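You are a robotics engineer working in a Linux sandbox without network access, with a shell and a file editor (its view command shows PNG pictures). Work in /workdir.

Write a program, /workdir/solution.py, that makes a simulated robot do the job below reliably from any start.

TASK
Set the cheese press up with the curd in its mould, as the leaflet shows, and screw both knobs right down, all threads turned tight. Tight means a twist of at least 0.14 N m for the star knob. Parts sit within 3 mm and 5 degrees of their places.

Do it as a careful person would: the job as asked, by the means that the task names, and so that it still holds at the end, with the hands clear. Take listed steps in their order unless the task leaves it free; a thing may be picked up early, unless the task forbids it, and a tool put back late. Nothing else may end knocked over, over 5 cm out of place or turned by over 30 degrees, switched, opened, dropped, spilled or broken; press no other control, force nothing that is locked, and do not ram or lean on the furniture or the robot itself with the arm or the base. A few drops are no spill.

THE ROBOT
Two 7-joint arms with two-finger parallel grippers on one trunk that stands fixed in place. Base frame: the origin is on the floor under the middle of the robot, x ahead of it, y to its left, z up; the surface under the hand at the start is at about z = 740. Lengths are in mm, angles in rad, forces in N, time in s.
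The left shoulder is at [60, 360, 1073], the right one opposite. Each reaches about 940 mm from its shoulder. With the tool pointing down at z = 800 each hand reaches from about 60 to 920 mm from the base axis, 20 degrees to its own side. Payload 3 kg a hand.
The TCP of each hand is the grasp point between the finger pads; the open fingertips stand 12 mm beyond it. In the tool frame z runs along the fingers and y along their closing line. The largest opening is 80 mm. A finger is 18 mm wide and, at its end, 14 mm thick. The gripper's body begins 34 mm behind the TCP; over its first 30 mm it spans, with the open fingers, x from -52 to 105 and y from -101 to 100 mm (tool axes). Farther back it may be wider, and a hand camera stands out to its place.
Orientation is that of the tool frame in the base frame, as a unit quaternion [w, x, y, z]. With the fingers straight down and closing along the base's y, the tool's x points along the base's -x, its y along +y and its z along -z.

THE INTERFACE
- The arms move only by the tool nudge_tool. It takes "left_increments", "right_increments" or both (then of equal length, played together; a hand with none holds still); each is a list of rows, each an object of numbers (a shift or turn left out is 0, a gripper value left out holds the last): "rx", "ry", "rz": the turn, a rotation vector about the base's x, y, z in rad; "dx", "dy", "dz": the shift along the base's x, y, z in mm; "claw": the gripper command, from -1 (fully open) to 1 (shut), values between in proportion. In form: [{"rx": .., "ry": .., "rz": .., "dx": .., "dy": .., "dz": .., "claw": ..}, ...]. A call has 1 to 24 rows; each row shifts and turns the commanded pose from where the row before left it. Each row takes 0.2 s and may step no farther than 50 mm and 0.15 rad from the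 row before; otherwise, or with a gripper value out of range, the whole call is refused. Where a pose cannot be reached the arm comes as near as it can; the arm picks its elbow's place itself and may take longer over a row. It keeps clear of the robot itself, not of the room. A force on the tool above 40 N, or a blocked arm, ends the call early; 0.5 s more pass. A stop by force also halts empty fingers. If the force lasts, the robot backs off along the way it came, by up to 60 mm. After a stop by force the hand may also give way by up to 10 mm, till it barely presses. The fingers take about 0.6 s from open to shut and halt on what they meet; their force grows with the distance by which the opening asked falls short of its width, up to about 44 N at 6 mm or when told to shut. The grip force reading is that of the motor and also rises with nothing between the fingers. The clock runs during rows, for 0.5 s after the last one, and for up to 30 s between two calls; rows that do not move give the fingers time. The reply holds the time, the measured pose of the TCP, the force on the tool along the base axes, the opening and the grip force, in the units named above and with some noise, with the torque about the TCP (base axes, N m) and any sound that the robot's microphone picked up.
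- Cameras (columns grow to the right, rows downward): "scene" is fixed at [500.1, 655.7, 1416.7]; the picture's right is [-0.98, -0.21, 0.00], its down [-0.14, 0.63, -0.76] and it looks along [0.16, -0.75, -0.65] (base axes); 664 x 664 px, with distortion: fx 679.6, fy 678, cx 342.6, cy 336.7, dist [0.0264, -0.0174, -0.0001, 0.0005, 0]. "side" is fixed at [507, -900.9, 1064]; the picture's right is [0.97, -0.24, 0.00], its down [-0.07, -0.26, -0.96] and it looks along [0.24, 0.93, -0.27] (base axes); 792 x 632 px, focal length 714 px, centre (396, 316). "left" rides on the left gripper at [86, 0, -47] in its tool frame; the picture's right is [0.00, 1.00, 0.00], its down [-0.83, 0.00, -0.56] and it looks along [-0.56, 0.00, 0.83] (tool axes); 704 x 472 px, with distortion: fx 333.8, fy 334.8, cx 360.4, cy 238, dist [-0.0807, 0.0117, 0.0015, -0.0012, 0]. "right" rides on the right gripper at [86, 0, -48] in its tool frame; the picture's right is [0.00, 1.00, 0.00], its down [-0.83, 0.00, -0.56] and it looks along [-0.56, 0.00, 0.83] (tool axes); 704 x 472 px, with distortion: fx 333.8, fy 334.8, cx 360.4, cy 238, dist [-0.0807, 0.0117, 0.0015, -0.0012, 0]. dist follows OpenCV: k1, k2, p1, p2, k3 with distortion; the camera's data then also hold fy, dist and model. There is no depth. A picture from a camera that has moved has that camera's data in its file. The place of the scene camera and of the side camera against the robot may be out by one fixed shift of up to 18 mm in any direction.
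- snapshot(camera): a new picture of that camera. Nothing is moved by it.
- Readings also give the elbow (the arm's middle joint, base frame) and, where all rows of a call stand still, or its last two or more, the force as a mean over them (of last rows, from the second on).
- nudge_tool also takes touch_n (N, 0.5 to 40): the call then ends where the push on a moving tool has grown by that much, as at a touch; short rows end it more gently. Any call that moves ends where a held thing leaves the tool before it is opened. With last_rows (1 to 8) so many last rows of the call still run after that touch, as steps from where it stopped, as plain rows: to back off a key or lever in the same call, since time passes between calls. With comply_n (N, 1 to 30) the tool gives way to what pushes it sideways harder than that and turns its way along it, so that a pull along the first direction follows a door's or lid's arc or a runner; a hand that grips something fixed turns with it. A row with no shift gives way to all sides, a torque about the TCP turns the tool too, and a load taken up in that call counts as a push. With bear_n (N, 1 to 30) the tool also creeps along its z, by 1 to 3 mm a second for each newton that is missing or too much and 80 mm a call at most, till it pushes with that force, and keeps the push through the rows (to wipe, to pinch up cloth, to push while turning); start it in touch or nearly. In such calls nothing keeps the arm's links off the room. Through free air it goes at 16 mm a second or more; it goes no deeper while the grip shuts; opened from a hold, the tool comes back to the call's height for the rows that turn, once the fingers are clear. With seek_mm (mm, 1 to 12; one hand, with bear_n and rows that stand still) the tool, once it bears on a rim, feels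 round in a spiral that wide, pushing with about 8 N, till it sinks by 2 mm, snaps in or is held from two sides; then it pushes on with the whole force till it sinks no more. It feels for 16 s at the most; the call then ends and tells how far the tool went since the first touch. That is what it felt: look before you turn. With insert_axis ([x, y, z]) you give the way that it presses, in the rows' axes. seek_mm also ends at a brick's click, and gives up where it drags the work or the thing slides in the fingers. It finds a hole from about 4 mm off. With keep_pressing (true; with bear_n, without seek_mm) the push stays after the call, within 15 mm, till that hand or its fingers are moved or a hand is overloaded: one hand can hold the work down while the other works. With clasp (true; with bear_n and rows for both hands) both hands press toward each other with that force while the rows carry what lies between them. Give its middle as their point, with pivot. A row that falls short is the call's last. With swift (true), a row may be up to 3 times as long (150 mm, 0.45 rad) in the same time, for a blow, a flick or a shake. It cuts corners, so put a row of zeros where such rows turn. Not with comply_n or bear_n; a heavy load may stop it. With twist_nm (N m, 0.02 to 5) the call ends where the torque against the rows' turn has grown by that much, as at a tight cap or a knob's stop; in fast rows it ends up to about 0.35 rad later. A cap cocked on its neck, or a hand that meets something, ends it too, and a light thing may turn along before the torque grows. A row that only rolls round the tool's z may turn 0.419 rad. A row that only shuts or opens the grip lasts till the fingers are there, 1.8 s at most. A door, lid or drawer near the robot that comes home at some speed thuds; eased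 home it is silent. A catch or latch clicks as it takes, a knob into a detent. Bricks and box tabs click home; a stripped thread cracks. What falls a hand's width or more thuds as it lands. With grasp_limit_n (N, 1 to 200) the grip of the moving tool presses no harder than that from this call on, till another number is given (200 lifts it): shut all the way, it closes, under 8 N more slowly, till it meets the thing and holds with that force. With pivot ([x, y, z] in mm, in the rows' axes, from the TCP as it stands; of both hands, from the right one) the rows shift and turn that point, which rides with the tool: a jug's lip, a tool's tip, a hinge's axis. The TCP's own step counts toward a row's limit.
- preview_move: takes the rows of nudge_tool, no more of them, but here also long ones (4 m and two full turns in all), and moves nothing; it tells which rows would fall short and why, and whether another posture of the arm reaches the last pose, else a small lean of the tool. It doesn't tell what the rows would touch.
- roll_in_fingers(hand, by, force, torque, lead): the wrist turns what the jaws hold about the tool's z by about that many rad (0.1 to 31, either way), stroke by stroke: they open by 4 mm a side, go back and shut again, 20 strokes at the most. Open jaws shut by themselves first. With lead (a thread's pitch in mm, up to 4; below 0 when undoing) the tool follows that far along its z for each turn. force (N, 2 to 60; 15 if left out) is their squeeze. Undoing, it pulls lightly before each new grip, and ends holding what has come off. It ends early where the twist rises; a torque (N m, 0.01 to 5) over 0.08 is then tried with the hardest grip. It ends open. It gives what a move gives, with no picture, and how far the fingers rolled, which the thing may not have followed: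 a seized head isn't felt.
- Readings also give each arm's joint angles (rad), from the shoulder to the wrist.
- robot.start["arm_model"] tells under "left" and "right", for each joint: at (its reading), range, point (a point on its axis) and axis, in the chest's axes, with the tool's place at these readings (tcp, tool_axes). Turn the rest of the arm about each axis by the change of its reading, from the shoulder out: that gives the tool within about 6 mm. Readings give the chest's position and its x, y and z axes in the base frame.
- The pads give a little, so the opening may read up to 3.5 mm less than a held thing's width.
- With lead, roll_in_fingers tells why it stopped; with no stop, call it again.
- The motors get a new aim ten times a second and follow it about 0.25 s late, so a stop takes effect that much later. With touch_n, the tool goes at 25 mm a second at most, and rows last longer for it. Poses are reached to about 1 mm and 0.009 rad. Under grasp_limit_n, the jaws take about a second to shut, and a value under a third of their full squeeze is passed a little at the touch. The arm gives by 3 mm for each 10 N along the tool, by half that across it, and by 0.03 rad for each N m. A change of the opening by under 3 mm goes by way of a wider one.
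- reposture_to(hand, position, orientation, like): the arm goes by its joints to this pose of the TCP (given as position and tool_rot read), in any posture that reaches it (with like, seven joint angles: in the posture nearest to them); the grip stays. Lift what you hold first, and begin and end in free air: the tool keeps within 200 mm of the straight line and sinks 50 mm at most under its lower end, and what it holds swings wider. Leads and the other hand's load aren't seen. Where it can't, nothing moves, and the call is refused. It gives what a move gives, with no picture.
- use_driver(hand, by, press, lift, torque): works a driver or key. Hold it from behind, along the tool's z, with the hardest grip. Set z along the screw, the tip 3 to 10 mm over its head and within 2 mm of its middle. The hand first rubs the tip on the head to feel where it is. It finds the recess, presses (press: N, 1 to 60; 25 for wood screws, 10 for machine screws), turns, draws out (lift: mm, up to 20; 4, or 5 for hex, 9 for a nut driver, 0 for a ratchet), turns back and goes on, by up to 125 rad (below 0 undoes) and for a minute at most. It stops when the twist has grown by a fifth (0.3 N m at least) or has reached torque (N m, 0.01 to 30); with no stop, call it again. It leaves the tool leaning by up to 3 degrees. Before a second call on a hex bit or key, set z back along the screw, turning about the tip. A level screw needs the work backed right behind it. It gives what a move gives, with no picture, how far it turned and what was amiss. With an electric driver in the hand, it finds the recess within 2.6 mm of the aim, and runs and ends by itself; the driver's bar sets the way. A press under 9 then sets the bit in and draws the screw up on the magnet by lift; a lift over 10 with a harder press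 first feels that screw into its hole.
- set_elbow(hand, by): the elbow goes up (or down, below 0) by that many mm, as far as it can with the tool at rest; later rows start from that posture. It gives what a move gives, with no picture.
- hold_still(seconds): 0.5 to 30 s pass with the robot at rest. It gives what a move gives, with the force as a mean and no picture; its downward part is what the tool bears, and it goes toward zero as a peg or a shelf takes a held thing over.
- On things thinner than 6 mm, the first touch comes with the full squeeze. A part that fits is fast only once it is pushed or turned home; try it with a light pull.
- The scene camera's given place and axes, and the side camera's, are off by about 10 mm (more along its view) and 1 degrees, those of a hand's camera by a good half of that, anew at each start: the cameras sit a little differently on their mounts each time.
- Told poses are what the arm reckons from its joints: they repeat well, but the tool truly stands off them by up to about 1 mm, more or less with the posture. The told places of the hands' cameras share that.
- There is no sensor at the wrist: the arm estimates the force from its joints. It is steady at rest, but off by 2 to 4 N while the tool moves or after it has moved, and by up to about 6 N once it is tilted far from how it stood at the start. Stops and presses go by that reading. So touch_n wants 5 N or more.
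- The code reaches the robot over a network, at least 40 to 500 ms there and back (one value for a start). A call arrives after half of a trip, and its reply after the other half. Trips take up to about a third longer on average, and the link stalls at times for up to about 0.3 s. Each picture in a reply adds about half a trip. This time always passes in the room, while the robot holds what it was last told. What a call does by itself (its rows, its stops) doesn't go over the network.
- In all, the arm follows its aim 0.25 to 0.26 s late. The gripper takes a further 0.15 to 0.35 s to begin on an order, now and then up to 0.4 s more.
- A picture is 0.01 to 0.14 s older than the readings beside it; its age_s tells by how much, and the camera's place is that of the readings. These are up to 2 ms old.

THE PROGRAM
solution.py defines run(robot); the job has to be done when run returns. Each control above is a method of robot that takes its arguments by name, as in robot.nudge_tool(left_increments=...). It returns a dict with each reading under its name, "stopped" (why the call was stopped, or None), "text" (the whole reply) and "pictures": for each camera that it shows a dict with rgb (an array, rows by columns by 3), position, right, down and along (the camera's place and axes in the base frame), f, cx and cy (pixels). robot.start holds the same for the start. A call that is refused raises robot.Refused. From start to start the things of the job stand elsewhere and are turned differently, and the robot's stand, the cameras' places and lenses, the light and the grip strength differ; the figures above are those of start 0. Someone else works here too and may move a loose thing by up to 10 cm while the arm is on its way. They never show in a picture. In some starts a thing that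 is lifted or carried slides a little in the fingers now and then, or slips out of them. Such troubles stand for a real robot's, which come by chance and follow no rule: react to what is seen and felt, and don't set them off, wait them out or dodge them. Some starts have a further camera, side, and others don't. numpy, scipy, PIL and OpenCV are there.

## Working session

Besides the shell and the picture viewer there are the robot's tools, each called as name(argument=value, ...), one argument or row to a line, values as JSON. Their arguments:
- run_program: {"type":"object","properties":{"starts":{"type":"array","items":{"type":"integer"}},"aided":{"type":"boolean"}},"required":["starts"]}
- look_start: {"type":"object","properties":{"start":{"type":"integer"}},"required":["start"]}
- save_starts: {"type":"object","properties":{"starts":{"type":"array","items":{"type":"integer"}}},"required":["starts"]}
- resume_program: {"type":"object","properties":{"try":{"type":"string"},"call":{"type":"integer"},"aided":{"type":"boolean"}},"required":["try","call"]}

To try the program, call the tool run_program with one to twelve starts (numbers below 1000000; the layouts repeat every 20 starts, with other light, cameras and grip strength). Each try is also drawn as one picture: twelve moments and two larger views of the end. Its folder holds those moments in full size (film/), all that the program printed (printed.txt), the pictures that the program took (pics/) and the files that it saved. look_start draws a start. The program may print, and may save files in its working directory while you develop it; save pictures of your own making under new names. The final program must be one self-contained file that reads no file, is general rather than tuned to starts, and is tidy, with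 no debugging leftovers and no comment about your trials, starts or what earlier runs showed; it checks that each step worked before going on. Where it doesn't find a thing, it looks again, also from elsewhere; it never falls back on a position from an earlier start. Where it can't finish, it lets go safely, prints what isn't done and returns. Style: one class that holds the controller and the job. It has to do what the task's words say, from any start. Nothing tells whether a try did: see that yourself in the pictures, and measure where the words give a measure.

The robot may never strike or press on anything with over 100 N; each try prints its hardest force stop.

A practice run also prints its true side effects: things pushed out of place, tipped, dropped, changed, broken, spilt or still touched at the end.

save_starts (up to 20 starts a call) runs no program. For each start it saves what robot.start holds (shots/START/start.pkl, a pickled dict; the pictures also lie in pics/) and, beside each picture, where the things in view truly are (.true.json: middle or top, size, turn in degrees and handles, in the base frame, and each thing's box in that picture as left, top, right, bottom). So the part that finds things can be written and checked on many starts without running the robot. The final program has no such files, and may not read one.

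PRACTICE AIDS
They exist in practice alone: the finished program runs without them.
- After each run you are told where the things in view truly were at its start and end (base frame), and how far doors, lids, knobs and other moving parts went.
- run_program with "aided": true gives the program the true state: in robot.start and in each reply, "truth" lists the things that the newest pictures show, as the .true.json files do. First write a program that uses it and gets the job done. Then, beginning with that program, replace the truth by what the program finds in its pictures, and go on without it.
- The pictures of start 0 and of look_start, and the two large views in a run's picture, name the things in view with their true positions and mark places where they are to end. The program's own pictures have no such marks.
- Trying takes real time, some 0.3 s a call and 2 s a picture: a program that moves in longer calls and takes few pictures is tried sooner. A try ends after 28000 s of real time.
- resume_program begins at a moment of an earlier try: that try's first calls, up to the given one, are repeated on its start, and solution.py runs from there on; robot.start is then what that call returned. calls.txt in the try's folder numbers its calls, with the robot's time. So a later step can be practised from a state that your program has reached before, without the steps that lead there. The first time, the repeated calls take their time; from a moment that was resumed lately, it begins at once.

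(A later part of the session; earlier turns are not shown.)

```bash
cd /workdir && wc -l src/*.py && cat build.sh
```

```text
    76 src/a_geom.py
   163 src/b_models.py
   217 src/c_vision.py
   380 src/d_detect.py
   545 src/e_plan.py
   546 src/f_job.py
   134 src/z_debug.py
  2061 total
#!/bin/bash
# build.sh [final | extra files...]
cd /workdir
if [ "$1" = final ]; then cat src/[a-y]_*.py > solution.py; else cat src/[a-z]_*.py "$@" > solution.py; fi
python3 -c "import ast;ast.parse(open('solution.py').read())" && wc -l solution.py
```

```bash
cd /workdir && cat src/f_job.py
```

```text
# ---------------------------------------------------------------- the controller and the job

# Each part, with the rod that it goes on, in the leaflet's order.
STEPS = [("tray", 0), ("mould", 0), ("curd", 0), ("follower", 0), ("pusher", 0), ("oak bar", 0),
         *[("spring", x) for x in RODS], ("red bar", 0), *[("collar", x) for x in RODS], *[("knob", x) for x in RODS]]
# Where the left hand's camera stands to look over the table, its heading and its lean; the right one's are mirrored.
LOOKOUTS = [((590, 10, 1090), 0.35, 0.3), ((600, 230, 1090), -0.6, 0.3), ((730, 300, 1040), 0.0, 0.12),
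            ((600, 460, 1090), 0.0, 0.3)]
OTHER_LOOKOUTS = [(0, 0, 0), (45, 70, 0), (-45, -50, -20)]
PARKING = (490, 540, 1040)
LEGS_PER_STEP = 24
AWKWARD = 24
KNOB_GRIP, TIGHT = 20, 0.22


def rows_through(poses, step, swing=0.14):
    """The rows that lead through these poses, none longer than step or turning more than swing."""
    rows = []
    for start, end in zip(poses, poses[1:]):
        change = difference(start, end)
        count = math.ceil(max(np.linalg.norm(change[:3]) / step, np.linalg.norm(change[3:]) / swing, 0.1))
        rows += [dict(zip(("dx", "dy", "dz", "rx", "ry", "rz"), map(float, change / count)))] * count
    return rows


class CheesePress:
    """Drives the two arms and does the job, leg by leg. A leg that goes wrong raises RuntimeError,
    and the next one is chosen from how things then stand."""

    def __init__(self, robot):
        self.robot, self.reading = robot, robot.start
        self.mounts, self.table_colours = {}, {}
        self.things, self.fitted, self.tightened, self.snags = [], [], [], []
        self.base = self.bare = self.held = self.busy = None
        self.lookouts = itertools.cycle(OTHER_LOOKOUTS)

    # ---- moving

    def tool(self, hand):
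        w, *vector = self.reading[hand + "_tool_rot"]
        pose = shift(*self.reading[hand + "_position"])
        pose[:3, :3] = Rotation.from_quat([*vector, w]).as_matrix()
        return pose

    def width(self, hand):
        return self.reading[hand + "_grip_width"]

    def at(self, hand, goal):
        miss = difference(self.tool(hand), goal)
        return np.linalg.norm(miss[:3]) < 5 and np.linalg.norm(miss[3:]) < 0.04

    def play(self, hand, rows, **options):
        """Plays the rows and tells whether they ran to their end."""
        for first in range(0, len(rows), 24):
            self.reading = self.robot.nudge_tool(**{hand + "_increments": rows[first:first + 24]}, **options)
            if self.reading["stopped"]:
                return False
        return True

    def move(self, hand, *poses, step=30.0):
        if not self.play(hand, rows_through([self.tool(hand), *poses], step)):
            raise RuntimeError(f"the {hand} arm was stopped: {self.reading['stopped']}")

    def feel(self, hand, *poses, step=5.0, force=8.0):
        """Moves slowly, stops at a touch, and tells whether the way was free."""
        return self.play(hand, rows_through([self.tool(hand), *poses], step, 0.05), touch_n=force)

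    def creep(self, hand, *poses):
        if not (self.feel(hand, *poses, step=10.0) and self.at(hand, poses[-1])):
            self.snags.append(poses[-1])
            raise RuntimeError(f"the {hand} hand did not get through: {self.reading['stopped'] or 'it fell short'}")

    def descend(self, hand, goal):
        """Lines up over the goal and comes straight down to it."""
        self.creep(hand, *straight_up(hand, goal, max(0, (self.tool(hand) - goal)[2, 3]))[::-1])

    def rise(self, hand, height):
        self.move(hand, *straight_up(hand, self.tool(hand), height)[1:], step=8)

    def open_to(self, hand, opening):
        self.play(hand, [{"claw": float(np.clip(1 - opening / 40, -1, 1))}])

    def shut(self, hand, force):
        self.play(hand, [{"claw": 1.0}], grasp_limit_n=force)
        if force < 8:  # So light a grip builds up slowly.
            self.reading = self.robot.hold_still(seconds=3)

    def straighten(self, hand, goal, leeway):
        """Brings the arm back to the posture that the plans count on, if it has strayed from it."""
        angles = joint_angles(hand, goal)
        if abs(self.reading[hand + "_joint angles"][6] - angles[6]) > leeway or not self.at(hand, goal):
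            *vector, w = Rotation.from_matrix(goal[:3, :3]).as_quat().tolist()
            with contextlib.suppress(self.robot.Refused):
                self.reading = self.robot.reposture_to(hand=hand, position=goal[:3, 3].tolist(),
                                                       orientation=[w, *vector], like=angles)
        if not self.at(hand, goal):
            self.snags.append(goal)
            raise RuntimeError(f"the {hand} arm fell short")

    def others(self, *parts):
        return [thing for thing in self.things if not any(thing is part for part in parts)]

    def scene(self, *without):
        """The scene in which to carry a plan out: with a little more slack than it was made with."""
        return relief(self.others(*without), self.snags, 2.5)

    def travel(self, hand, goal, high=False):
        """Goes clear of everything to a pose straight over the goal, with the other arm out of the way.
        It keeps over the height of the loose parts or, if high, of the rods, wherever they may be."""
        if self.busy not in (None, hand):
            self.park(self.busy)
        self.busy, part, load = hand, None, None
        if self.held and self.held.hand == hand:
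            part, skin = self.held.part, SHAPES[self.held.part.kind].skin
            load = carry(self.held.grip, skin[::len(skin) // 400 + 1])
        loose = [SHAPES[thing.kind].height for thing in self.others(part, *self.fitted) if thing.kind in PARTS]
        floor = TABLE + 28 + max([ROD_TOP if high else 30, *loose])
        tools = route(self.scene(part), hand, self.tool(hand), goal, self.width(hand), load, floor)
        self.move(hand, *straight_up(hand, self.tool(hand), (tools[0] - self.tool(hand))[2, 3])[1:])
        self.straighten(hand, self.tool(hand), 0.5)
        self.move(hand, *tools[2:-1:2], tools[-1])
        self.straighten(hand, tools[-1], 0.15)

    def park(self, hand):
        self.travel(hand, shift(*PARKING * np.array([1, SIDES[hand], 1])) @ DOWN, high=True)
        self.busy = None

    # ---- looking

    def look(self, hand):
        """A view; if the hand holds a part that shows in it, also a new measure of how that sits in the fingers."""
        self.reading = self.robot.hold_still(seconds=0.5)
        held = self.held if self.held and self.held.hand == hand else None
        picture = self.robot.snapshot(camera=hand)["pictures"][hand]
        view = make_view(hand, picture, self.reading[hand + "_position"], self.width(hand) + bool(held))
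        if hand in self.mounts:
            view.camera, view.table = view.tool @ self.mounts[hand], self.table_colours[hand]
        if held:
            grip, share = fit_held(view, held.part.kind, held.grip)
            if share > 0.35:
                held.grip, view.load = grip, [Record(kind=held.part.kind, pose=view.tool @ grip)]
        return view

    def sweep_table(self, hand, offset):
        """Pictures of that hand's half of the table."""
        views, side = [], SIDES[hand]
        for place, yaw, lean in LOOKOUTS:
            axes = turn(side * yaw * Z) @ turn(lean * Y) @ DOWN
            self.travel(hand, shift(*np.add(place, offset) * (1, side, 1)) @ axes @ shift(*-CAMERA_MOUNT[:3, 3]), True)
            if not self.held and self.width(hand) < 75:
                self.open_to(hand, 80)
            views.append(self.look(hand))
        return views

    def survey(self):
        """Finds every thing, and how the cameras sit on the hands."""
        views, things, offset = [], [], next(self.lookouts)
        self.park("right")
        for hand in SIDES:
            own = self.sweep_table(hand, offset)
            mount = mount_from_pads(own)
            for view in own:
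                view.camera = view.tool @ mount
            self.mounts[hand], self.table_colours[hand] = mount, table_colour(own)
            for view in own:
                view.table = self.table_colours[hand]
            views += own
        for kind in (*GROUNDS, "leaflet", *PARTS):
            things += detect(kind, views, PARTS.get(kind, 1), things)
        if not any(thing.kind == "base" and sure(thing) for thing in things):
            raise RuntimeError("the base is nowhere to be seen")
        self.things, self.base = things, things[0]
        face_pins(self.base, views)
        self.mounts = adjust(views, self.mounts, [t for t in things if t.kind != "leaflet" and t.share > 0.5])
        for view in views:
            view.camera = view.tool @ self.mounts[view.hand]
        self.bare = bare_ground(views, things)

    def search(self, kind, others):
        """Looks over the table for a thing of that kind, apart from the others; first with the hand that is out."""
        views, found, offset = [], [], next(self.lookouts)
        for hand in sorted(SIDES, key=lambda hand: hand != self.busy):
            views += self.sweep_table(hand, offset)
            found = list(filter(sure, detect(kind, views, 1, others)))
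            if found and found[0].share > 0.55:
                break
        if not found:
            raise RuntimeError(f"the {kind} is nowhere to be seen")
        return found[0]

    def forget(self, part):
        """Gives up the place of a part that is not there, so that it is looked for anew."""
        self.things = self.others(part)
        self.fitted = [thing for thing in self.fitted if thing is not part]
        raise RuntimeError(f"the {part.kind} is not where it was")

    def support(self, kind):
        return next(thing for thing in (self.base, *self.fitted) if thing.kind == HANDLING[kind].support)

    def seat(self, kind, x):
        """The pose of a part at home in the press."""
        support = self.support(kind)
        under = HANDLING[support.kind].seat if support is not self.base else 0
        return shift(*carry(support.pose, (x, 0, HANDLING[kind].seat - under))) @ turn(heading(self.base.pose) * Z)

    def shift_press(self, pose):
        """Takes a new pose for the base, and carries the fitted parts along."""
        change = shift(*pose[:3, 3]) @ turn(heading(pose) * Z) @ inverse(self.base.pose)
        for thing in (self.base, *self.fitted):
            thing.pose = change @ thing.pose

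    def sight_base(self, views):
        """Measures where the base stands. If it is not near its place, it is looked for, and the leg ends."""
        if not in_sight(views, self.base, self.fitted):
            return
        pose, share = fit_standing(views, "base", self.base.pose, self.fitted, [1.5, 1.5, 0.7, 0.001, 0.001, 0.01])
        if share < 0.55:
            wider = fit_standing(views, "base", pose, self.fitted, [6, 6, 0.7, 0.001, 0.001, 0.08], 30, 0.7)
            pose, share = wider if wider[1] > share + 0.08 else (pose, share)
        if share < 0.35:
            pose = self.search("base", []).pose
            self.shift_press(max((pose, pose @ turn(math.pi * Z)), key=lambda one: one[:3, 0] @ self.base.pose[:3, 0]))
            raise RuntimeError("the base was not where it had been")
        self.shift_press(pose)

    def sight_seat(self, views, kind, x):
        """Measures where the press stands, and then the very thing that the part goes into or over."""
        self.sight_base(views)
        support = self.support(kind)
        if HANDLING[kind].entry == ROD_TOP:
            self.shift_press(fit_rod_tops(views, self.base.pose, [x] if x else RODS)[0])
        elif support is not self.base:
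            support.pose = fit_standing(views, support.kind, support.pose, [self.base, *self.fitted[:-2]],
                                        [1, 1, 0.5, 0.001, 0.001, 0.01 * (support.kind == "tray")], 1)[0]

    # ---- taking parts

    def holding(self):
        width, kind = self.width(self.held.hand), self.held.part.kind
        return width > 0.4 and -(10 if kind == "curd" else 4.5) < width - HANDLING[kind].width < 3.5

    def approach(self, part, plan):
        """Comes down over a part and looks at it twice on the way.
        Gives the planned tool pose, set right by those looks, or None if the part lies too differently."""
        hand, planned, views = plan.hand, part.pose, []
        self.travel(hand, raised(plan.tool, 75))
        self.open_to(hand, plan.opening)
        for height in (75, 42):
            self.descend(hand, raised(part.pose @ inverse(planned) @ plan.tool, height))
            views.append(self.look(hand))
            found = settle(part.kind, part.pose, views, self.others(part))
            if found.share < 0.42 or fit_standing(views[-1:], part.kind, found.pose, [self.base], np.zeros(6), 1)[1] < 0.3:
                self.forget(part)
            part.pose = found.pose
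            if np.abs(difference(planned, part.pose) / (5, 5, 4, 0.1, 0.1, 0.3)).max() > 1:
                return None
        return part.pose @ inverse(planned) @ plan.tool

    def take(self, part, plan):
        hand, tool = plan.hand, self.approach(part, plan)
        if tool is None:
            return
        self.creep(hand, raised(tool, 38), tool)
        frame, local = clasped(part.kind, inverse(self.tool(hand)) @ part.pose)
        self.shut(hand, HANDLING[part.kind].force)
        self.held = Record(hand=hand, part=part, grip=frame @ local, spot=plan.spot, tries=0)
        if not self.holding():
            self.held = None
            self.open_to(hand, plan.opening)
            self.snags.append(tool)
            raise RuntimeError(f"the fingers missed the {part.kind}")
        self.rise(hand, 25)
        self.look(hand)

    def drag(self, bar, plan):
        """Presses on a bar with the fingertips and draws it along."""
        hand, tool = plan.hand, self.approach(bar, plan)
        if tool is None:
            return
        self.creep(hand, raised(tool, 10))
        self.feel(hand, raised(tool, -6), step=2.0, force=6.0)
        self.play(hand, rows_through([change @ tool for change in plan.path], 4.5), bear_n=8, insert_axis=[0, 0, -1])
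        there = shift(*(self.tool(hand) - tool)[:2, 3]) @ bar.pose
        bar.pose = resting(bar.kind, way_of(bar.kind, there), there, self.things, (0, 0))
        self.rise(hand, 40)

    def tow(self, plan):
        """Lifts one end of the press a little by its rod, and draws it along."""
        hand, grip = plan.hand, inverse(self.base.pose) @ plan.tool
        self.travel(hand, raised(plan.tool, 40))
        self.open_to(hand, plan.opening)
        self.descend(hand, raised(plan.tool, 40))
        self.sight_seat([self.look(hand)], "knob", plan.x)
        tool = self.base.pose @ grip
        self.descend(hand, tool)
        self.shut(hand, 200)
        lifted = shift(*carry(turn(heading(self.base.pose) * Z), (-math.copysign(5, plan.x), 0, 10))) @ tool
        if self.width(hand) > 4:
            self.play(hand, rows_through([tool, *[change @ lifted for change in plan.path], plan.path[-1] @ tool], 5.5))
        made = min(plan.path, key=lambda change: np.linalg.norm((change @ tool - self.tool(hand))[:2, 3]))
        self.shift_press(made @ self.base.pose)
        self.open_to(hand, plan.opening)
        self.rise(hand, 45)
        self.sight_base([self.look(hand)])

    def make_room(self, part, x):
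        """Draws a bar into reach, or the press to a handier place. Tells whether there was a way to."""
        others, press = self.others(part), [self.base, *self.fitted]
        if part.kind.endswith("bar") and (plan := plan_drag(part, others, self.bare, self.snags)):
            self.drag(part, plan)
        elif plan := plan_tow(press, RODS[len(self.tightened):], part, self.seat(part.kind, x),
                              self.others(part, *press), self.bare, self.snags):
            self.tow(plan)
        return plan is not None

    def fetch(self, kind, x):
        """Takes a part of that kind, or does what is needed before it can be taken."""
        seat, loose = self.seat(kind, x), [thing for thing in self.others(*self.fitted) if thing.kind in PARTS]
        part = min((thing for thing in loose if thing.kind == kind), default=None,
                   key=lambda thing: np.linalg.norm((thing.pose - seat)[:2, 3]))
        if part is None:
            self.things.append(self.search(kind, self.things))
            return
        plan = plan_move(part, seat, self.others(part), self.bare, self.snags)
        costs = [plan_strokes(relief(self.things), self.base.pose @ shift(rod, 0, KNOB_DOWN)).cost
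                 for rod in RODS[len(self.tightened):] if kind == "knob"]
        if max([plan.cost, *costs]) > AWKWARD and self.make_room(part, x):
            return
        if np.isfinite(max([plan.cost, *costs])):
            self.take(part, plan)
        elif plan := plan_clearing([thing for thing in loose if thing is not part], [self.base.pose, part.pose],
                                   self.things, self.bare, self.snags):
            self.take(plan.part, plan)
        else:
            self.forget(part)

    # ---- leaving parts

    def let_go(self, gap):
        held, self.held = self.held, None
        held.part.pose = self.tool(held.hand) @ held.grip
        self.open_to(held.hand, HANDLING[held.part.kind].width + gap)

    def put_aside(self):
        """Sets the held part down: on the spot chosen for it, or else on the handiest free one."""
        held, hand, part = self.held, self.held.hand, self.held.part
        scene, spots = self.scene(part), [held.spot]
        if held.spot is None:
            spots = free_spots(scene, part.kind, self.others(part), self.bare)
            spots = sorted(spots, key=lambda spot: np.linalg.norm((spot - self.tool(hand))[:2, 3]))[:300:3]
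        held.spot = None
        ways = [set_downs(scene, hand, part.kind, spot, inverse(held.grip)[None]) for spot in spots]
        way = min(ways, key=lambda way: way.costs[0], default=None)
        if way is None or not np.isfinite(way.costs[0]):
            raise RuntimeError(f"there is no place to put the {part.kind}")
        spot = way.tools[0] @ held.grip
        self.travel(hand, raised(way.tools[0], 30))
        self.descend(hand, raised(way.tools[0], 22))
        self.look(hand)
        self.feel(hand, raised(spot @ inverse(held.grip), way.rises[0] + 0.5), step=3.0, force=6.0)
        self.let_go(12)
        self.rise(hand, 35)

    def insert(self, x, way):
        """Brings the held part over its place, lines it up by sight and lowers it home."""
        held, hand, kind, views = self.held, self.held.hand, self.held.part.kind, []
        how, spin = HANDLING[kind], inverse(self.seat(kind, x)) @ way.tools[0] @ held.grip
        top = max(how.entry, how.seat + way.rises[0])

        def over(height, aside=(0, 0)):
            tool = raised(self.seat(kind, x) @ spin @ inverse(held.grip), height - how.seat)
            return nudged(tool, np.r_[aside @ unit(tool[:3, :2].T * (1, 1, 0)), 0, 0, 0])

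        def over_now():
            return how.seat + (self.tool(hand) - over(how.seat))[2, 3]

        def sight():
            views.append(self.look(hand))
            if not views[-1].load:
                raise RuntimeError(f"the {kind} does not show in the fingers")
            self.sight_seat(views[-3:], kind, x)

        for aside in ((20, 55), (20, -55)) if kind.endswith("bar") else [(0, 0)]:
            self.travel(hand, over(top + 35, aside))
            sight()
        for height in (top + 45, top + 9) if over_now() > top + 70 else [top + 9]:
            self.descend(hand, over(height))
            sight()
        for aside in (0, 0, 1.5, -1.5, 3, -3):
            needed = rises(self.scene(held.part), hand, over(how.seat)[None], how.width + 7)[1, 0]
            goal = how.seat + np.clip(needed, 0.3 if kind in ("tray", "mould", "knob") else 1.2, way.rises[0] + 3)
            self.creep(hand, over(top + 4, (aside, 0)))
            if self.feel(hand, over(max(goal, how.entry - 8), (aside, 0)), step=2.0, force=6.0) and goal < how.entry - 8:
                self.feel(hand, over(goal), step=4.0, force=12.0)
            if over_now() < min(goal + 3, how.entry - 3):
                return
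            self.rise(hand, top + 8 - over_now())
            views.clear()
            sight()
        raise RuntimeError(f"the {kind} does not go in")

    def check_seated(self, hand, x, home):
        """Backs off and looks whether the newest part rests on its seat, at that height over the base's underside."""
        *around, part = self.base, *self.fitted
        kind, views, how = part.kind, [], HANDLING[part.kind]
        spread = np.array([1, 1, 1.5, 0.01, 0.01, 0 if kind in ROUND else 0.15 if kind == "knob" else 0.02])
        part.pose = shift(*self.seat(kind, x)[:2, 3], self.base.pose[2, 3] + home) @ turn(heading(part.pose) * Z)
        for _ in range(2):
            self.rise(hand, 35)
            views.append(self.look(hand))
            self.sight_base(views)
            pose, share = fit_standing(views, kind, part.pose, around, spread)
            for height in steps(0, how.entry - home, 5) if share < 0.62 else ():
                other = fit_standing(views, kind, raised(part.pose, height), around, spread * (2, 2, 2, 6, 6, 2), 6)
                pose, share = other if other[1] > share + 0.08 else (pose, share)
            miss = difference(part.pose, pose)
            if share > 0.4 and np.abs(miss[:5] / (3, 3, 4 if kind == "spring" else 3, 0.08, 0.08)).max() < 1:
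                part.pose = pose
                return
        if share < 0.4:
            self.forget(part)
        self.fitted.pop().pose = pose
        raise RuntimeError(f"the {kind} is not down on its seat")

    def place(self, kind, x):
        """Fits the held part, or puts it aside to be taken anew."""
        held, hand, part, seat = self.held, self.held.hand, self.held.part, self.seat(kind, x)
        self.reading, held.tries = self.robot.hold_still(seconds=0.5), held.tries + 1
        if self.holding():
            due = part.kind == kind and held.spot is None and held.tries < 3
            way = due and seatings(self.scene(part), hand, kind, seat, inverse(held.grip)[None])
            if not (due and np.isfinite(way.costs[0])):
                self.put_aside()
                return
            self.insert(x, way)
        self.let_go(7)
        if part.kind != kind or np.linalg.norm((part.pose - self.seat(kind, x))[:2, 3]) > 15:
            self.forget(part)
        self.fitted.append(part)
        self.check_seated(hand, x, HANDLING[kind].seat)

    def sight_knob(self, view, knob):
        """Measures how a knob stands on its rod, and tells whether it shows there."""
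        pose, share = fit_standing([view], "knob", knob.pose, [self.base], [1, 1, 0.4, 0.002, 0.002, 0.15])
        if share > 0.4:
            knob.pose = shift(*pose[:3, 3]) @ turn(heading(pose) * Z)
        return share > 0.4

    def stroke(self, hand, knob, angle):
        """Grips a knob, turns it down by that angle or until it resists, and lets go.
        Gives how far it went and whether it resisted."""
        start, axis = self.tool(hand), shift(*knob.pose[:3, 3])
        self.shut(hand, KNOB_GRIP)
        tools = [axis @ shift(z=-part * (PITCH / (2 * math.pi) + 0.7 / angle)) @ turn(-part * Z) @ inverse(axis) @ start
                 for part in steps(0, angle, 0.14)]
        gripped = self.width(hand) > 30
        if gripped:
            self.play(hand, rows_through(tools, 20, 0.149), twist_nm=TIGHT)
        resisted, turned = "torque" in (self.reading["stopped"] or ""), -heading(self.tool(hand) @ inverse(start))
        gripped = gripped and self.width(hand) > 30
        self.open_to(hand, 48)
        if not gripped:
            raise RuntimeError("the fingers lost the knob")
        knob.pose = raised(knob.pose, -PITCH * turned / (2 * math.pi)) @ turn(-turned * Z)
        return turned, resisted

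    def screw_down(self, knob, x):
        """Turns a knob down its rod, stroke by stroke, until it has resisted twice at the same place."""
        plan = plan_strokes(self.scene(knob), self.base.pose @ shift(x, 0, KNOB_DOWN))
        if not np.isfinite(plan.cost):
            raise RuntimeError("there is no way to turn the knob")
        hand, since_stop = plan.hand, math.inf

        def hold(angle):
            return shift(*knob.pose[:3, 3]) @ turn(angle * Z) @ plan.grip

        def on_lobes(highest):
            return highest - (highest - heading(knob.pose)) % LOBE

        self.travel(hand, raised(hold(on_lobes(plan.high + 0.1)), 40))
        self.open_to(hand, 48)
        self.descend(hand, raised(hold(on_lobes(plan.high + 0.1)), 35))
        view = self.look(hand)
        self.sight_base([view])
        if not self.sight_knob(view, knob):
            self.forget(knob)
        angle = on_lobes(plan.high + 0.1)
        self.descend(hand, hold(angle))
        for _ in range(int(10 * 2 * math.pi / (plan.high - plan.low))):
            if not self.sight_knob(self.look(hand), knob):
                raise RuntimeError("the knob does not show between the fingers")
            angle = on_lobes(angle + LOBE / 2)
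            if np.abs(difference(self.tool(hand), hold(angle)) / (1, 1, 1, 0.02, 0.02, 0.06)).max() > 1:
                self.move(hand, hold(angle))
            turned, resisted = self.stroke(hand, knob, max(angle - plan.low, 0.8))
            if resisted and since_stop + turned < 1:
                self.check_seated(hand, x, KNOB_DOWN)
                self.tightened.append(knob)
                return
            since_stop = 0 if resisted else since_stop + turned
            way_back = steps(angle - turned, on_lobes(plan.high + 0.1), 0.14)
            self.move(hand, *map(hold, way_back[1:]))
            angle = way_back[-1]
        raise RuntimeError("the knob does not get tight")

    # ---- the job

    def next_leg(self):
        if self.base is None:
            self.survey()
        elif sum(part.kind == "knob" for part in self.fitted) > len(self.tightened):
            self.screw_down(self.fitted[-1], RODS[len(self.tightened)])
        elif self.held:
            self.place(*STEPS[len(self.fitted)])
        else:
            self.fetch(*STEPS[len(self.fitted)])

    def clear_away(self):
        if self.held and self.holding():
            self.put_aside()
        self.held = None
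        if self.busy:
            self.park(self.busy)

    def attempt(self, leg):
        try:
            leg()
        except (RuntimeError, self.robot.Refused) as trouble:
            print("Setback:", trouble)

    def run(self):
        legs = collections.Counter()
        while len(self.tightened) < len(RODS) and max(legs.values(), default=0) < LEGS_PER_STEP:
            legs[len(self.fitted), len(self.tightened)] += 1
            self.attempt(self.next_leg)
        for _ in range(3):
            self.attempt(self.clear_away)
        undone = [f"fit the {kind}" for kind, _ in STEPS[len(self.fitted):]]
        undone += ["screw a knob down"] * (len(RODS) - len(self.tightened))
        print("Not done: " + ", ".join(undone) if undone else "The press is set up and both knobs are tight.")


def run(robot):
    CheesePress(robot).run()
```

```bash
cd /workdir && cat src/a_geom.py src/b_models.py
```

```text
"""Assembles the cheese press as its leaflet shows and screws both knobs down.

Every thing is known by a small solid model. Models are fitted to the edges in the hand
cameras' pictures, both where they lie and while they are held; grips and paths are chosen
against the same models. Lengths are in mm, angles in rad, poses are 4 x 4 matrices.
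"""
import collections
import contextlib
import itertools
import math
from types import SimpleNamespace as Record

import cv2
import numpy as np
from numpy.linalg import inv as inverse
from scipy.optimize import linprog
from scipy.spatial.transform import Rotation

# ---------------------------------------------------------------- geometry

X, Y, Z = np.eye(3)
DEG = math.pi / 180


def unit(v):
    return v / np.maximum(np.linalg.norm(v, axis=-1, keepdims=True), 1e-9)


def wrap(angle):
    return (angle + math.pi) % (2 * math.pi) - math.pi


def shift(x=0.0, y=0.0, z=0.0):
    pose = np.eye(4)
    pose[:3, 3] = x, y, z
    return pose


def turn(vector):
    pose = np.eye(4)
    pose[:3, :3] = cv2.Rodrigues(np.array(vector, float))[0]
    return pose


def turn_between(a, b):
    """The shortest turn that takes direction a to direction b."""
    axis = np.cross(a, b)
    return turn(unit(axis) * math.atan2(np.linalg.norm(axis), np.dot(a, b)))


def turn_vector(pose):
    return Rotation.from_matrix(pose[:3, :3]).as_rotvec()


def angle_between(a, b):
    return math.atan2(np.linalg.norm(np.cross(a, b)), np.dot(a, b))


def carry(pose, points):
    return np.asarray(points, float) @ pose[:3, :3].T + pose[:3, 3]


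def nudged(pose, change):
    """The pose shifted by change[:3] and turned about its own origin by change[3:6]."""
    moved = turn(change[3:6]) @ pose
    moved[:3, 3] = pose[:3, 3] + change[:3]
    return moved


def difference(start, end):
    """The change for which nudged(start, change) is end."""
    return np.r_[end[:3, 3] - start[:3, 3], turn_vector(end @ inverse(start))]


def heading(pose):
    return math.atan2(pose[1, 0], pose[0, 0])


# ---------------------------------------------------------------- solid models

def circle(radius, z, x=0.0, y=0.0, gap=2.0):
    """Points and tangents along a level circle."""
    angles = np.linspace(0, 2 * math.pi, max(10, int(2 * math.pi * radius / gap)), endpoint=False)
    cos, sin = np.cos(angles), np.sin(angles)
    return np.c_[x + radius * cos, y + radius * sin, z + 0 * cos, -sin, cos, 0 * cos]


def line(a, b, gap=2.0):
    """Points and tangents along a straight edge."""
    a, b = np.array(a, float), np.array(b, float)
    count = max(2, int(np.linalg.norm(b - a) / gap))
    share = (np.arange(count)[:, None] + 0.5) / count
    return np.c_[a + share * (b - a), np.tile(unit(b - a), (count, 1))]


def rectangle(half_x, half_y, z, gap):
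    corners = [(half_x, half_y, z), (-half_x, half_y, z), (-half_x, -half_y, z), (half_x, -half_y, z)]
    return np.vstack([line(corners[k - 1], corners[k], gap) for k in range(4)])


def block_edges(half_x, half_y, low, high, gap):
    posts = [line((x, y, low), (x, y, high), gap) for x in (-half_x, half_x) for y in (-half_y, half_y)]
    return np.vstack([rectangle(half_x, half_y, low, gap), rectangle(half_x, half_y, high, gap)] + posts)


def steps(low, high, gap):
    return np.linspace(low, high, max(2, math.ceil(abs(high - low) / gap) + 1))


def box_skin(low, high, gap):
    """Points all over the faces of a box."""
    spans = [steps(a, b, gap) for a, b in zip(low, high)]
    faces = [np.meshgrid(*[span[[0, -1]] if k == axis else span for k, span in enumerate(spans)]) for axis in range(3)]
    return np.vstack([np.stack(face, -1).reshape(-1, 3) for face in faces])


def tube_skin(x, y, bore, outer, low, high, gap):
    """Points all over the ends and the outer wall of a tube."""
    rings = [(r, z) for r in steps(bore, outer, gap) for z in (low, high)] + [(outer, z) for z in steps(low, high, gap)]
    return np.vstack([circle(r, z, x, y, gap)[:, :3] for r, z in rings])


def model(edges, tubes=(), boxes=(), walls=(), wire=None, **facts):
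    """tubes: x, y, bore radius, outer radius, low z, high z. boxes: low corner, high corner.
    walls: x, y, radius, low z, high z of the round walls whose outline shows against the ground.
    wire: points and tangents along the middle of a spring's wire."""
    skin = [tube_skin(*tube, 1.5) for tube in tubes] + [box_skin(*box, 1.8) for box in boxes]
    return Record(edges=np.vstack(edges), tubes=np.array(tubes, float).reshape(-1, 6), walls=list(walls), wire=wire,
                  boxes=np.array(boxes, float).reshape(-1, 2, 3), skin=np.vstack(skin or [np.zeros((0, 3))]), **facts)


def star(radius, z):
    angles = np.linspace(0, 2 * math.pi, 60, endpoint=False)
    reach = radius + 1.45 * np.cos(6 * angles)
    points = np.c_[reach * np.cos(angles), reach * np.sin(angles), z + 0 * angles]
    return np.c_[points, unit(np.roll(points, -1, 0) - np.roll(points, 1, 0))]


def coil(radius, heights):
    """A spring's wire, by its heights after 0, 1, 6 and 7 turns."""
    turns = np.linspace(0, 7, 182)
    points = np.c_[radius * np.cos(2 * math.pi * turns), radius * np.sin(2 * math.pi * turns),
                   np.interp(turns, (0, 1, 6, 7), heights)]
    return model([np.zeros((0, 6))], wire=np.c_[points, unit(np.gradient(points, axis=0))])


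def six_around(radius):
    return [(radius * math.cos(k * math.pi / 3), radius * math.sin(k * math.pi / 3)) for k in range(6)]


def beside_spout(edges):
    return edges[(edges[:, 1] > 0) | (np.abs(edges[:, 0]) > 12)]


def bar_model(half_x, half_y, height):
    return model([block_edges(half_x, half_y, 0, height, 4.0)]
                 + [circle(4.9, z, x, gap=1.3) for x in RODS for z in (0, height)],
                 boxes=[((-half_x, -half_y, 0), (half_x, half_y, height))], height=height, radius=100.0)


def board_model(half_x, half_y, pegs=()):
    """The pegs are too faint to tell which way round a board lies, so they count at both sides."""
    return model([rectangle(half_x, half_y, 7.7, 8.0)], [(k * x, k * y, 0, 3.6, 8, 20) for x, y in pegs for k in (-1, 1)],
                 [((-half_x, -half_y, 0), (half_x, half_y, 7.7))], height=8.0, radius=175.0)


WIRE = 1.55
RODS, ROD_TOP, DECK = (-80.0, 80.0), 205.5, 22.5
BASE_PINS = [(-15, -55), (15, -55), (-39.7, 39.7), (39.7, 39.7)]
SPOUT = [line((x, -53, 10), (x, -72, 10)) for x in (-11, -8, 8, 11)] + [line((-10.5, -74, 3), (10.5, -74, 3))]
TRAY_TUBES = [(0, 0, 48.9, 52, 0, 17.1), (0, 0, 0, 52, 0, 3)] + [(x, y, 0, r, 0, z) for x, y in six_around(35.5)
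                                                                 for r, z in ((2.7, 8), (1.4, 9.5))]
TRAY_MARKS = model(SPOUT + [circle(2.7, z, x, y, 1.5) for x, y in six_around(35.5) for z in (3, 8)], TRAY_TUBES,
                   walls=[(x, y, 2.7, 3, 8) for x, y in six_around(35.5)])
COIL = coil(6.3, (1.55, 3.75, 26.25, 28.45))

# Each origin is the middle of the underside. The tray's spout and the base's close pins lie along -y.
SHAPES = {
    "base": model(
        [rectangle(109.8, 67.2, 22.2, 6.0)] + [circle(2.9, DECK, x, y) for x, y in BASE_PINS]
        + [circle(r, z, x) for x in RODS for r, z in ((3.0, 205.3), (3.9, 179.7), (7.8, 25.2))],
        [(x, 0, 0, r, DECK, z) for x in RODS for r, z in ((3.9, 203.8), (3.0, 205.3), (7.8, 25.2))]
        + [(x, y, 0, 2.9, DECK, 30.5) for x, y in BASE_PINS], [((-109.8, -67.2, 0), (109.8, 67.2, 22.2))],
        [(x, 0, 3.9, low, high) for x in RODS for low, high in ((30, 179), (181, 203))],
        height=DECK, radius=130.0),
    "rod top": model([circle(3.0, 205.3, gap=0.8), circle(3.9, 203.8, gap=0.8), circle(3.9, 179.7, gap=1.0)],
                     [(0, 0, 0, 3.9, 150, 203.8), (0, 0, 0, 3.0, 150, 205.3)],
                     walls=[(0, 0, 3.9, 181, 203), (0, 0, 3.9, 160, 179)], height=ROD_TOP, radius=4.0),
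    "tray": model(
        [beside_spout(circle(r, z, gap=gap)) for r, z, gap in ((52, 17.1, 3), (48.9, 17.1, 3), (52, 0, 6), (48.9, 3, 8))]
        + SPOUT + [circle(2.7, 8, x, y)[::2] for x, y in six_around(35.5)], TRAY_TUBES,
        [((-11, -74, 0), (11, -50, 3)), ((-11, -72, 0), (-8, -50, 10)), ((8, -72, 0), (11, -50, 10))],
        [(0, 0, 52, 0, 17)], height=17.1, radius=75.0),
    "mould": model([circle(r, z) for r in (32, 29.3) for z in (0, 64)], [(0, 0, 29.3, 32, 0, 64)],
                   walls=[(0, 0, 32, 0, 64)], height=64.0, radius=32.0),
    "curd": model([circle(24, 48), circle(27.1, 45), circle(27.1, 2.8)],
                  [(0, 0, 0, 27.1, 2.8, 45), (0, 0, 0, 24, 0, 48)], walls=[(0, 0, 27.1, 3, 45)], height=48.0, radius=27.0),
    "follower": model([circle(28, 7.4), circle(28, 1), circle(6.7, 27.6), circle(7.9, 26), circle(7.9, 7.4)],
                      [(0, 0, 0, 28, 0.9, 7.4), (0, 0, 0, 7.9, 0, 26), (0, 0, 0, 6.7, 0, 27.6)],
                      walls=[(0, 0, 28, 1, 7.4), (0, 0, 7.9, 8, 26)], height=27.6, radius=28.0),
    "pusher": model([circle(r, z, gap=1.5) for r, z in ((17.8, 35), (8.5, 34.3), (17.8, 0), (8.5, 0.7))],
                    [(0, 0, 8.5, 17.8, 0.7, 34.3), (0, 0, 9.3, 17.8, 0, 35)], walls=[(0, 0, 17.8, 0, 35)],
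                    height=35.0, radius=18.0),
    "oak bar": bar_model(97.7, 20.0, 17.7),
    "spring": model([circle(r, z, gap=1.3) for r, z in ((7.8, 28), (4.8, 28), (7.8, 2), (4.8, 2))],
                    [(0, 0, 4.8, 7.8, 2, 28)], walls=[(0, 0, 7.8, 2, 28)], height=30.0, radius=8.0),
    "red bar": bar_model(95.9, 11.9, 11.7),
    "collar": model([circle(r, z, gap=1.0) for r, low in ((11, 0), (5.5, 0), (4.5, 1.1)) for z in (low, 9 - low)],
                    [(0, 0, 4.5, 11, 1.1, 7.9), (0, 0, 5.5, 11, 0, 9)], walls=[(0, 0, 11, 0, 9)],
                    height=9.0, radius=11.0),
    "knob": model([star(15, 18.8), star(16.5, 17.2), star(16.5, 7.2)]
                  + [circle(r, z, gap=1.3) for r, z in ((7.55, 18.8), (4.25, 18), (8.7, 0))],
                  [(0, 0, 5.2, 15, 7.2, 18.4), (0, 0, 4.25, 8.7, 0, 18)]
                  + [(x, y, 0, 5, 7.2, 17.2) for x, y in six_around(12.9)],
                  walls=[(0, 0, 8.7, 0, 7)], height=18.8, radius=18.0),
    "square board": board_model(124.8, 124.8),
    "peg board": board_model(114.9, 129.8, [(-80, -30), (-25, -30)]),
    "leaflet": model([line((0, -218, 0), (0, 218, 0), 8.0)] + [line((0, y, 0), (200, y, 0), 8.0) for y in (-218, 218)],
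                     boxes=[((0, -218, -3), (320, 218, 0))], height=0.0, radius=220.0),
}


def pad_marks(opening):
    """The edges of the dark finger pads, in the tool's frame."""
    marks = [((8.75, 9.2, -4.5), (8.75, 9.2, 7.5)), ((7.75, 8.26, -5.66), (-7.75, 8.26, -5.66)),
             ((-8.75, 1, -5.66), (-8.75, 7.5, -5.66)), ((6.34, 1, 11.24), (6.34, 8.5, 11.24)),
             ((-8.75, -0.13, -4.5), (-8.75, -0.13, 0))]
    return model([line(*[(x, side * (opening / 2 + y), z) for x, y, z in mark], gap=1.0)
                  for side in (-1, 1) for mark in marks])


def fingers(opening):
    """The two fingers as boxes in the tool's frame."""
    boxes = []
    for side, (half, inner, outer, back, front) in itertools.product((-1, 1), (
            (8.8, 0, 14, -5.7, 9.5), (6.8, 0, 14, 9.5, 12.2), (9.5, 8, 21, -14, -5.7), (10.5, 13, 27, -34, -14))):
        near, far = sorted((side * (opening / 2 + inner), side * (opening / 2 + outer)))
        boxes.append(((-half, near, back), (half, far, front)))
    return Record(tubes=np.zeros((0, 6)), boxes=np.array(boxes), wire=None)
```

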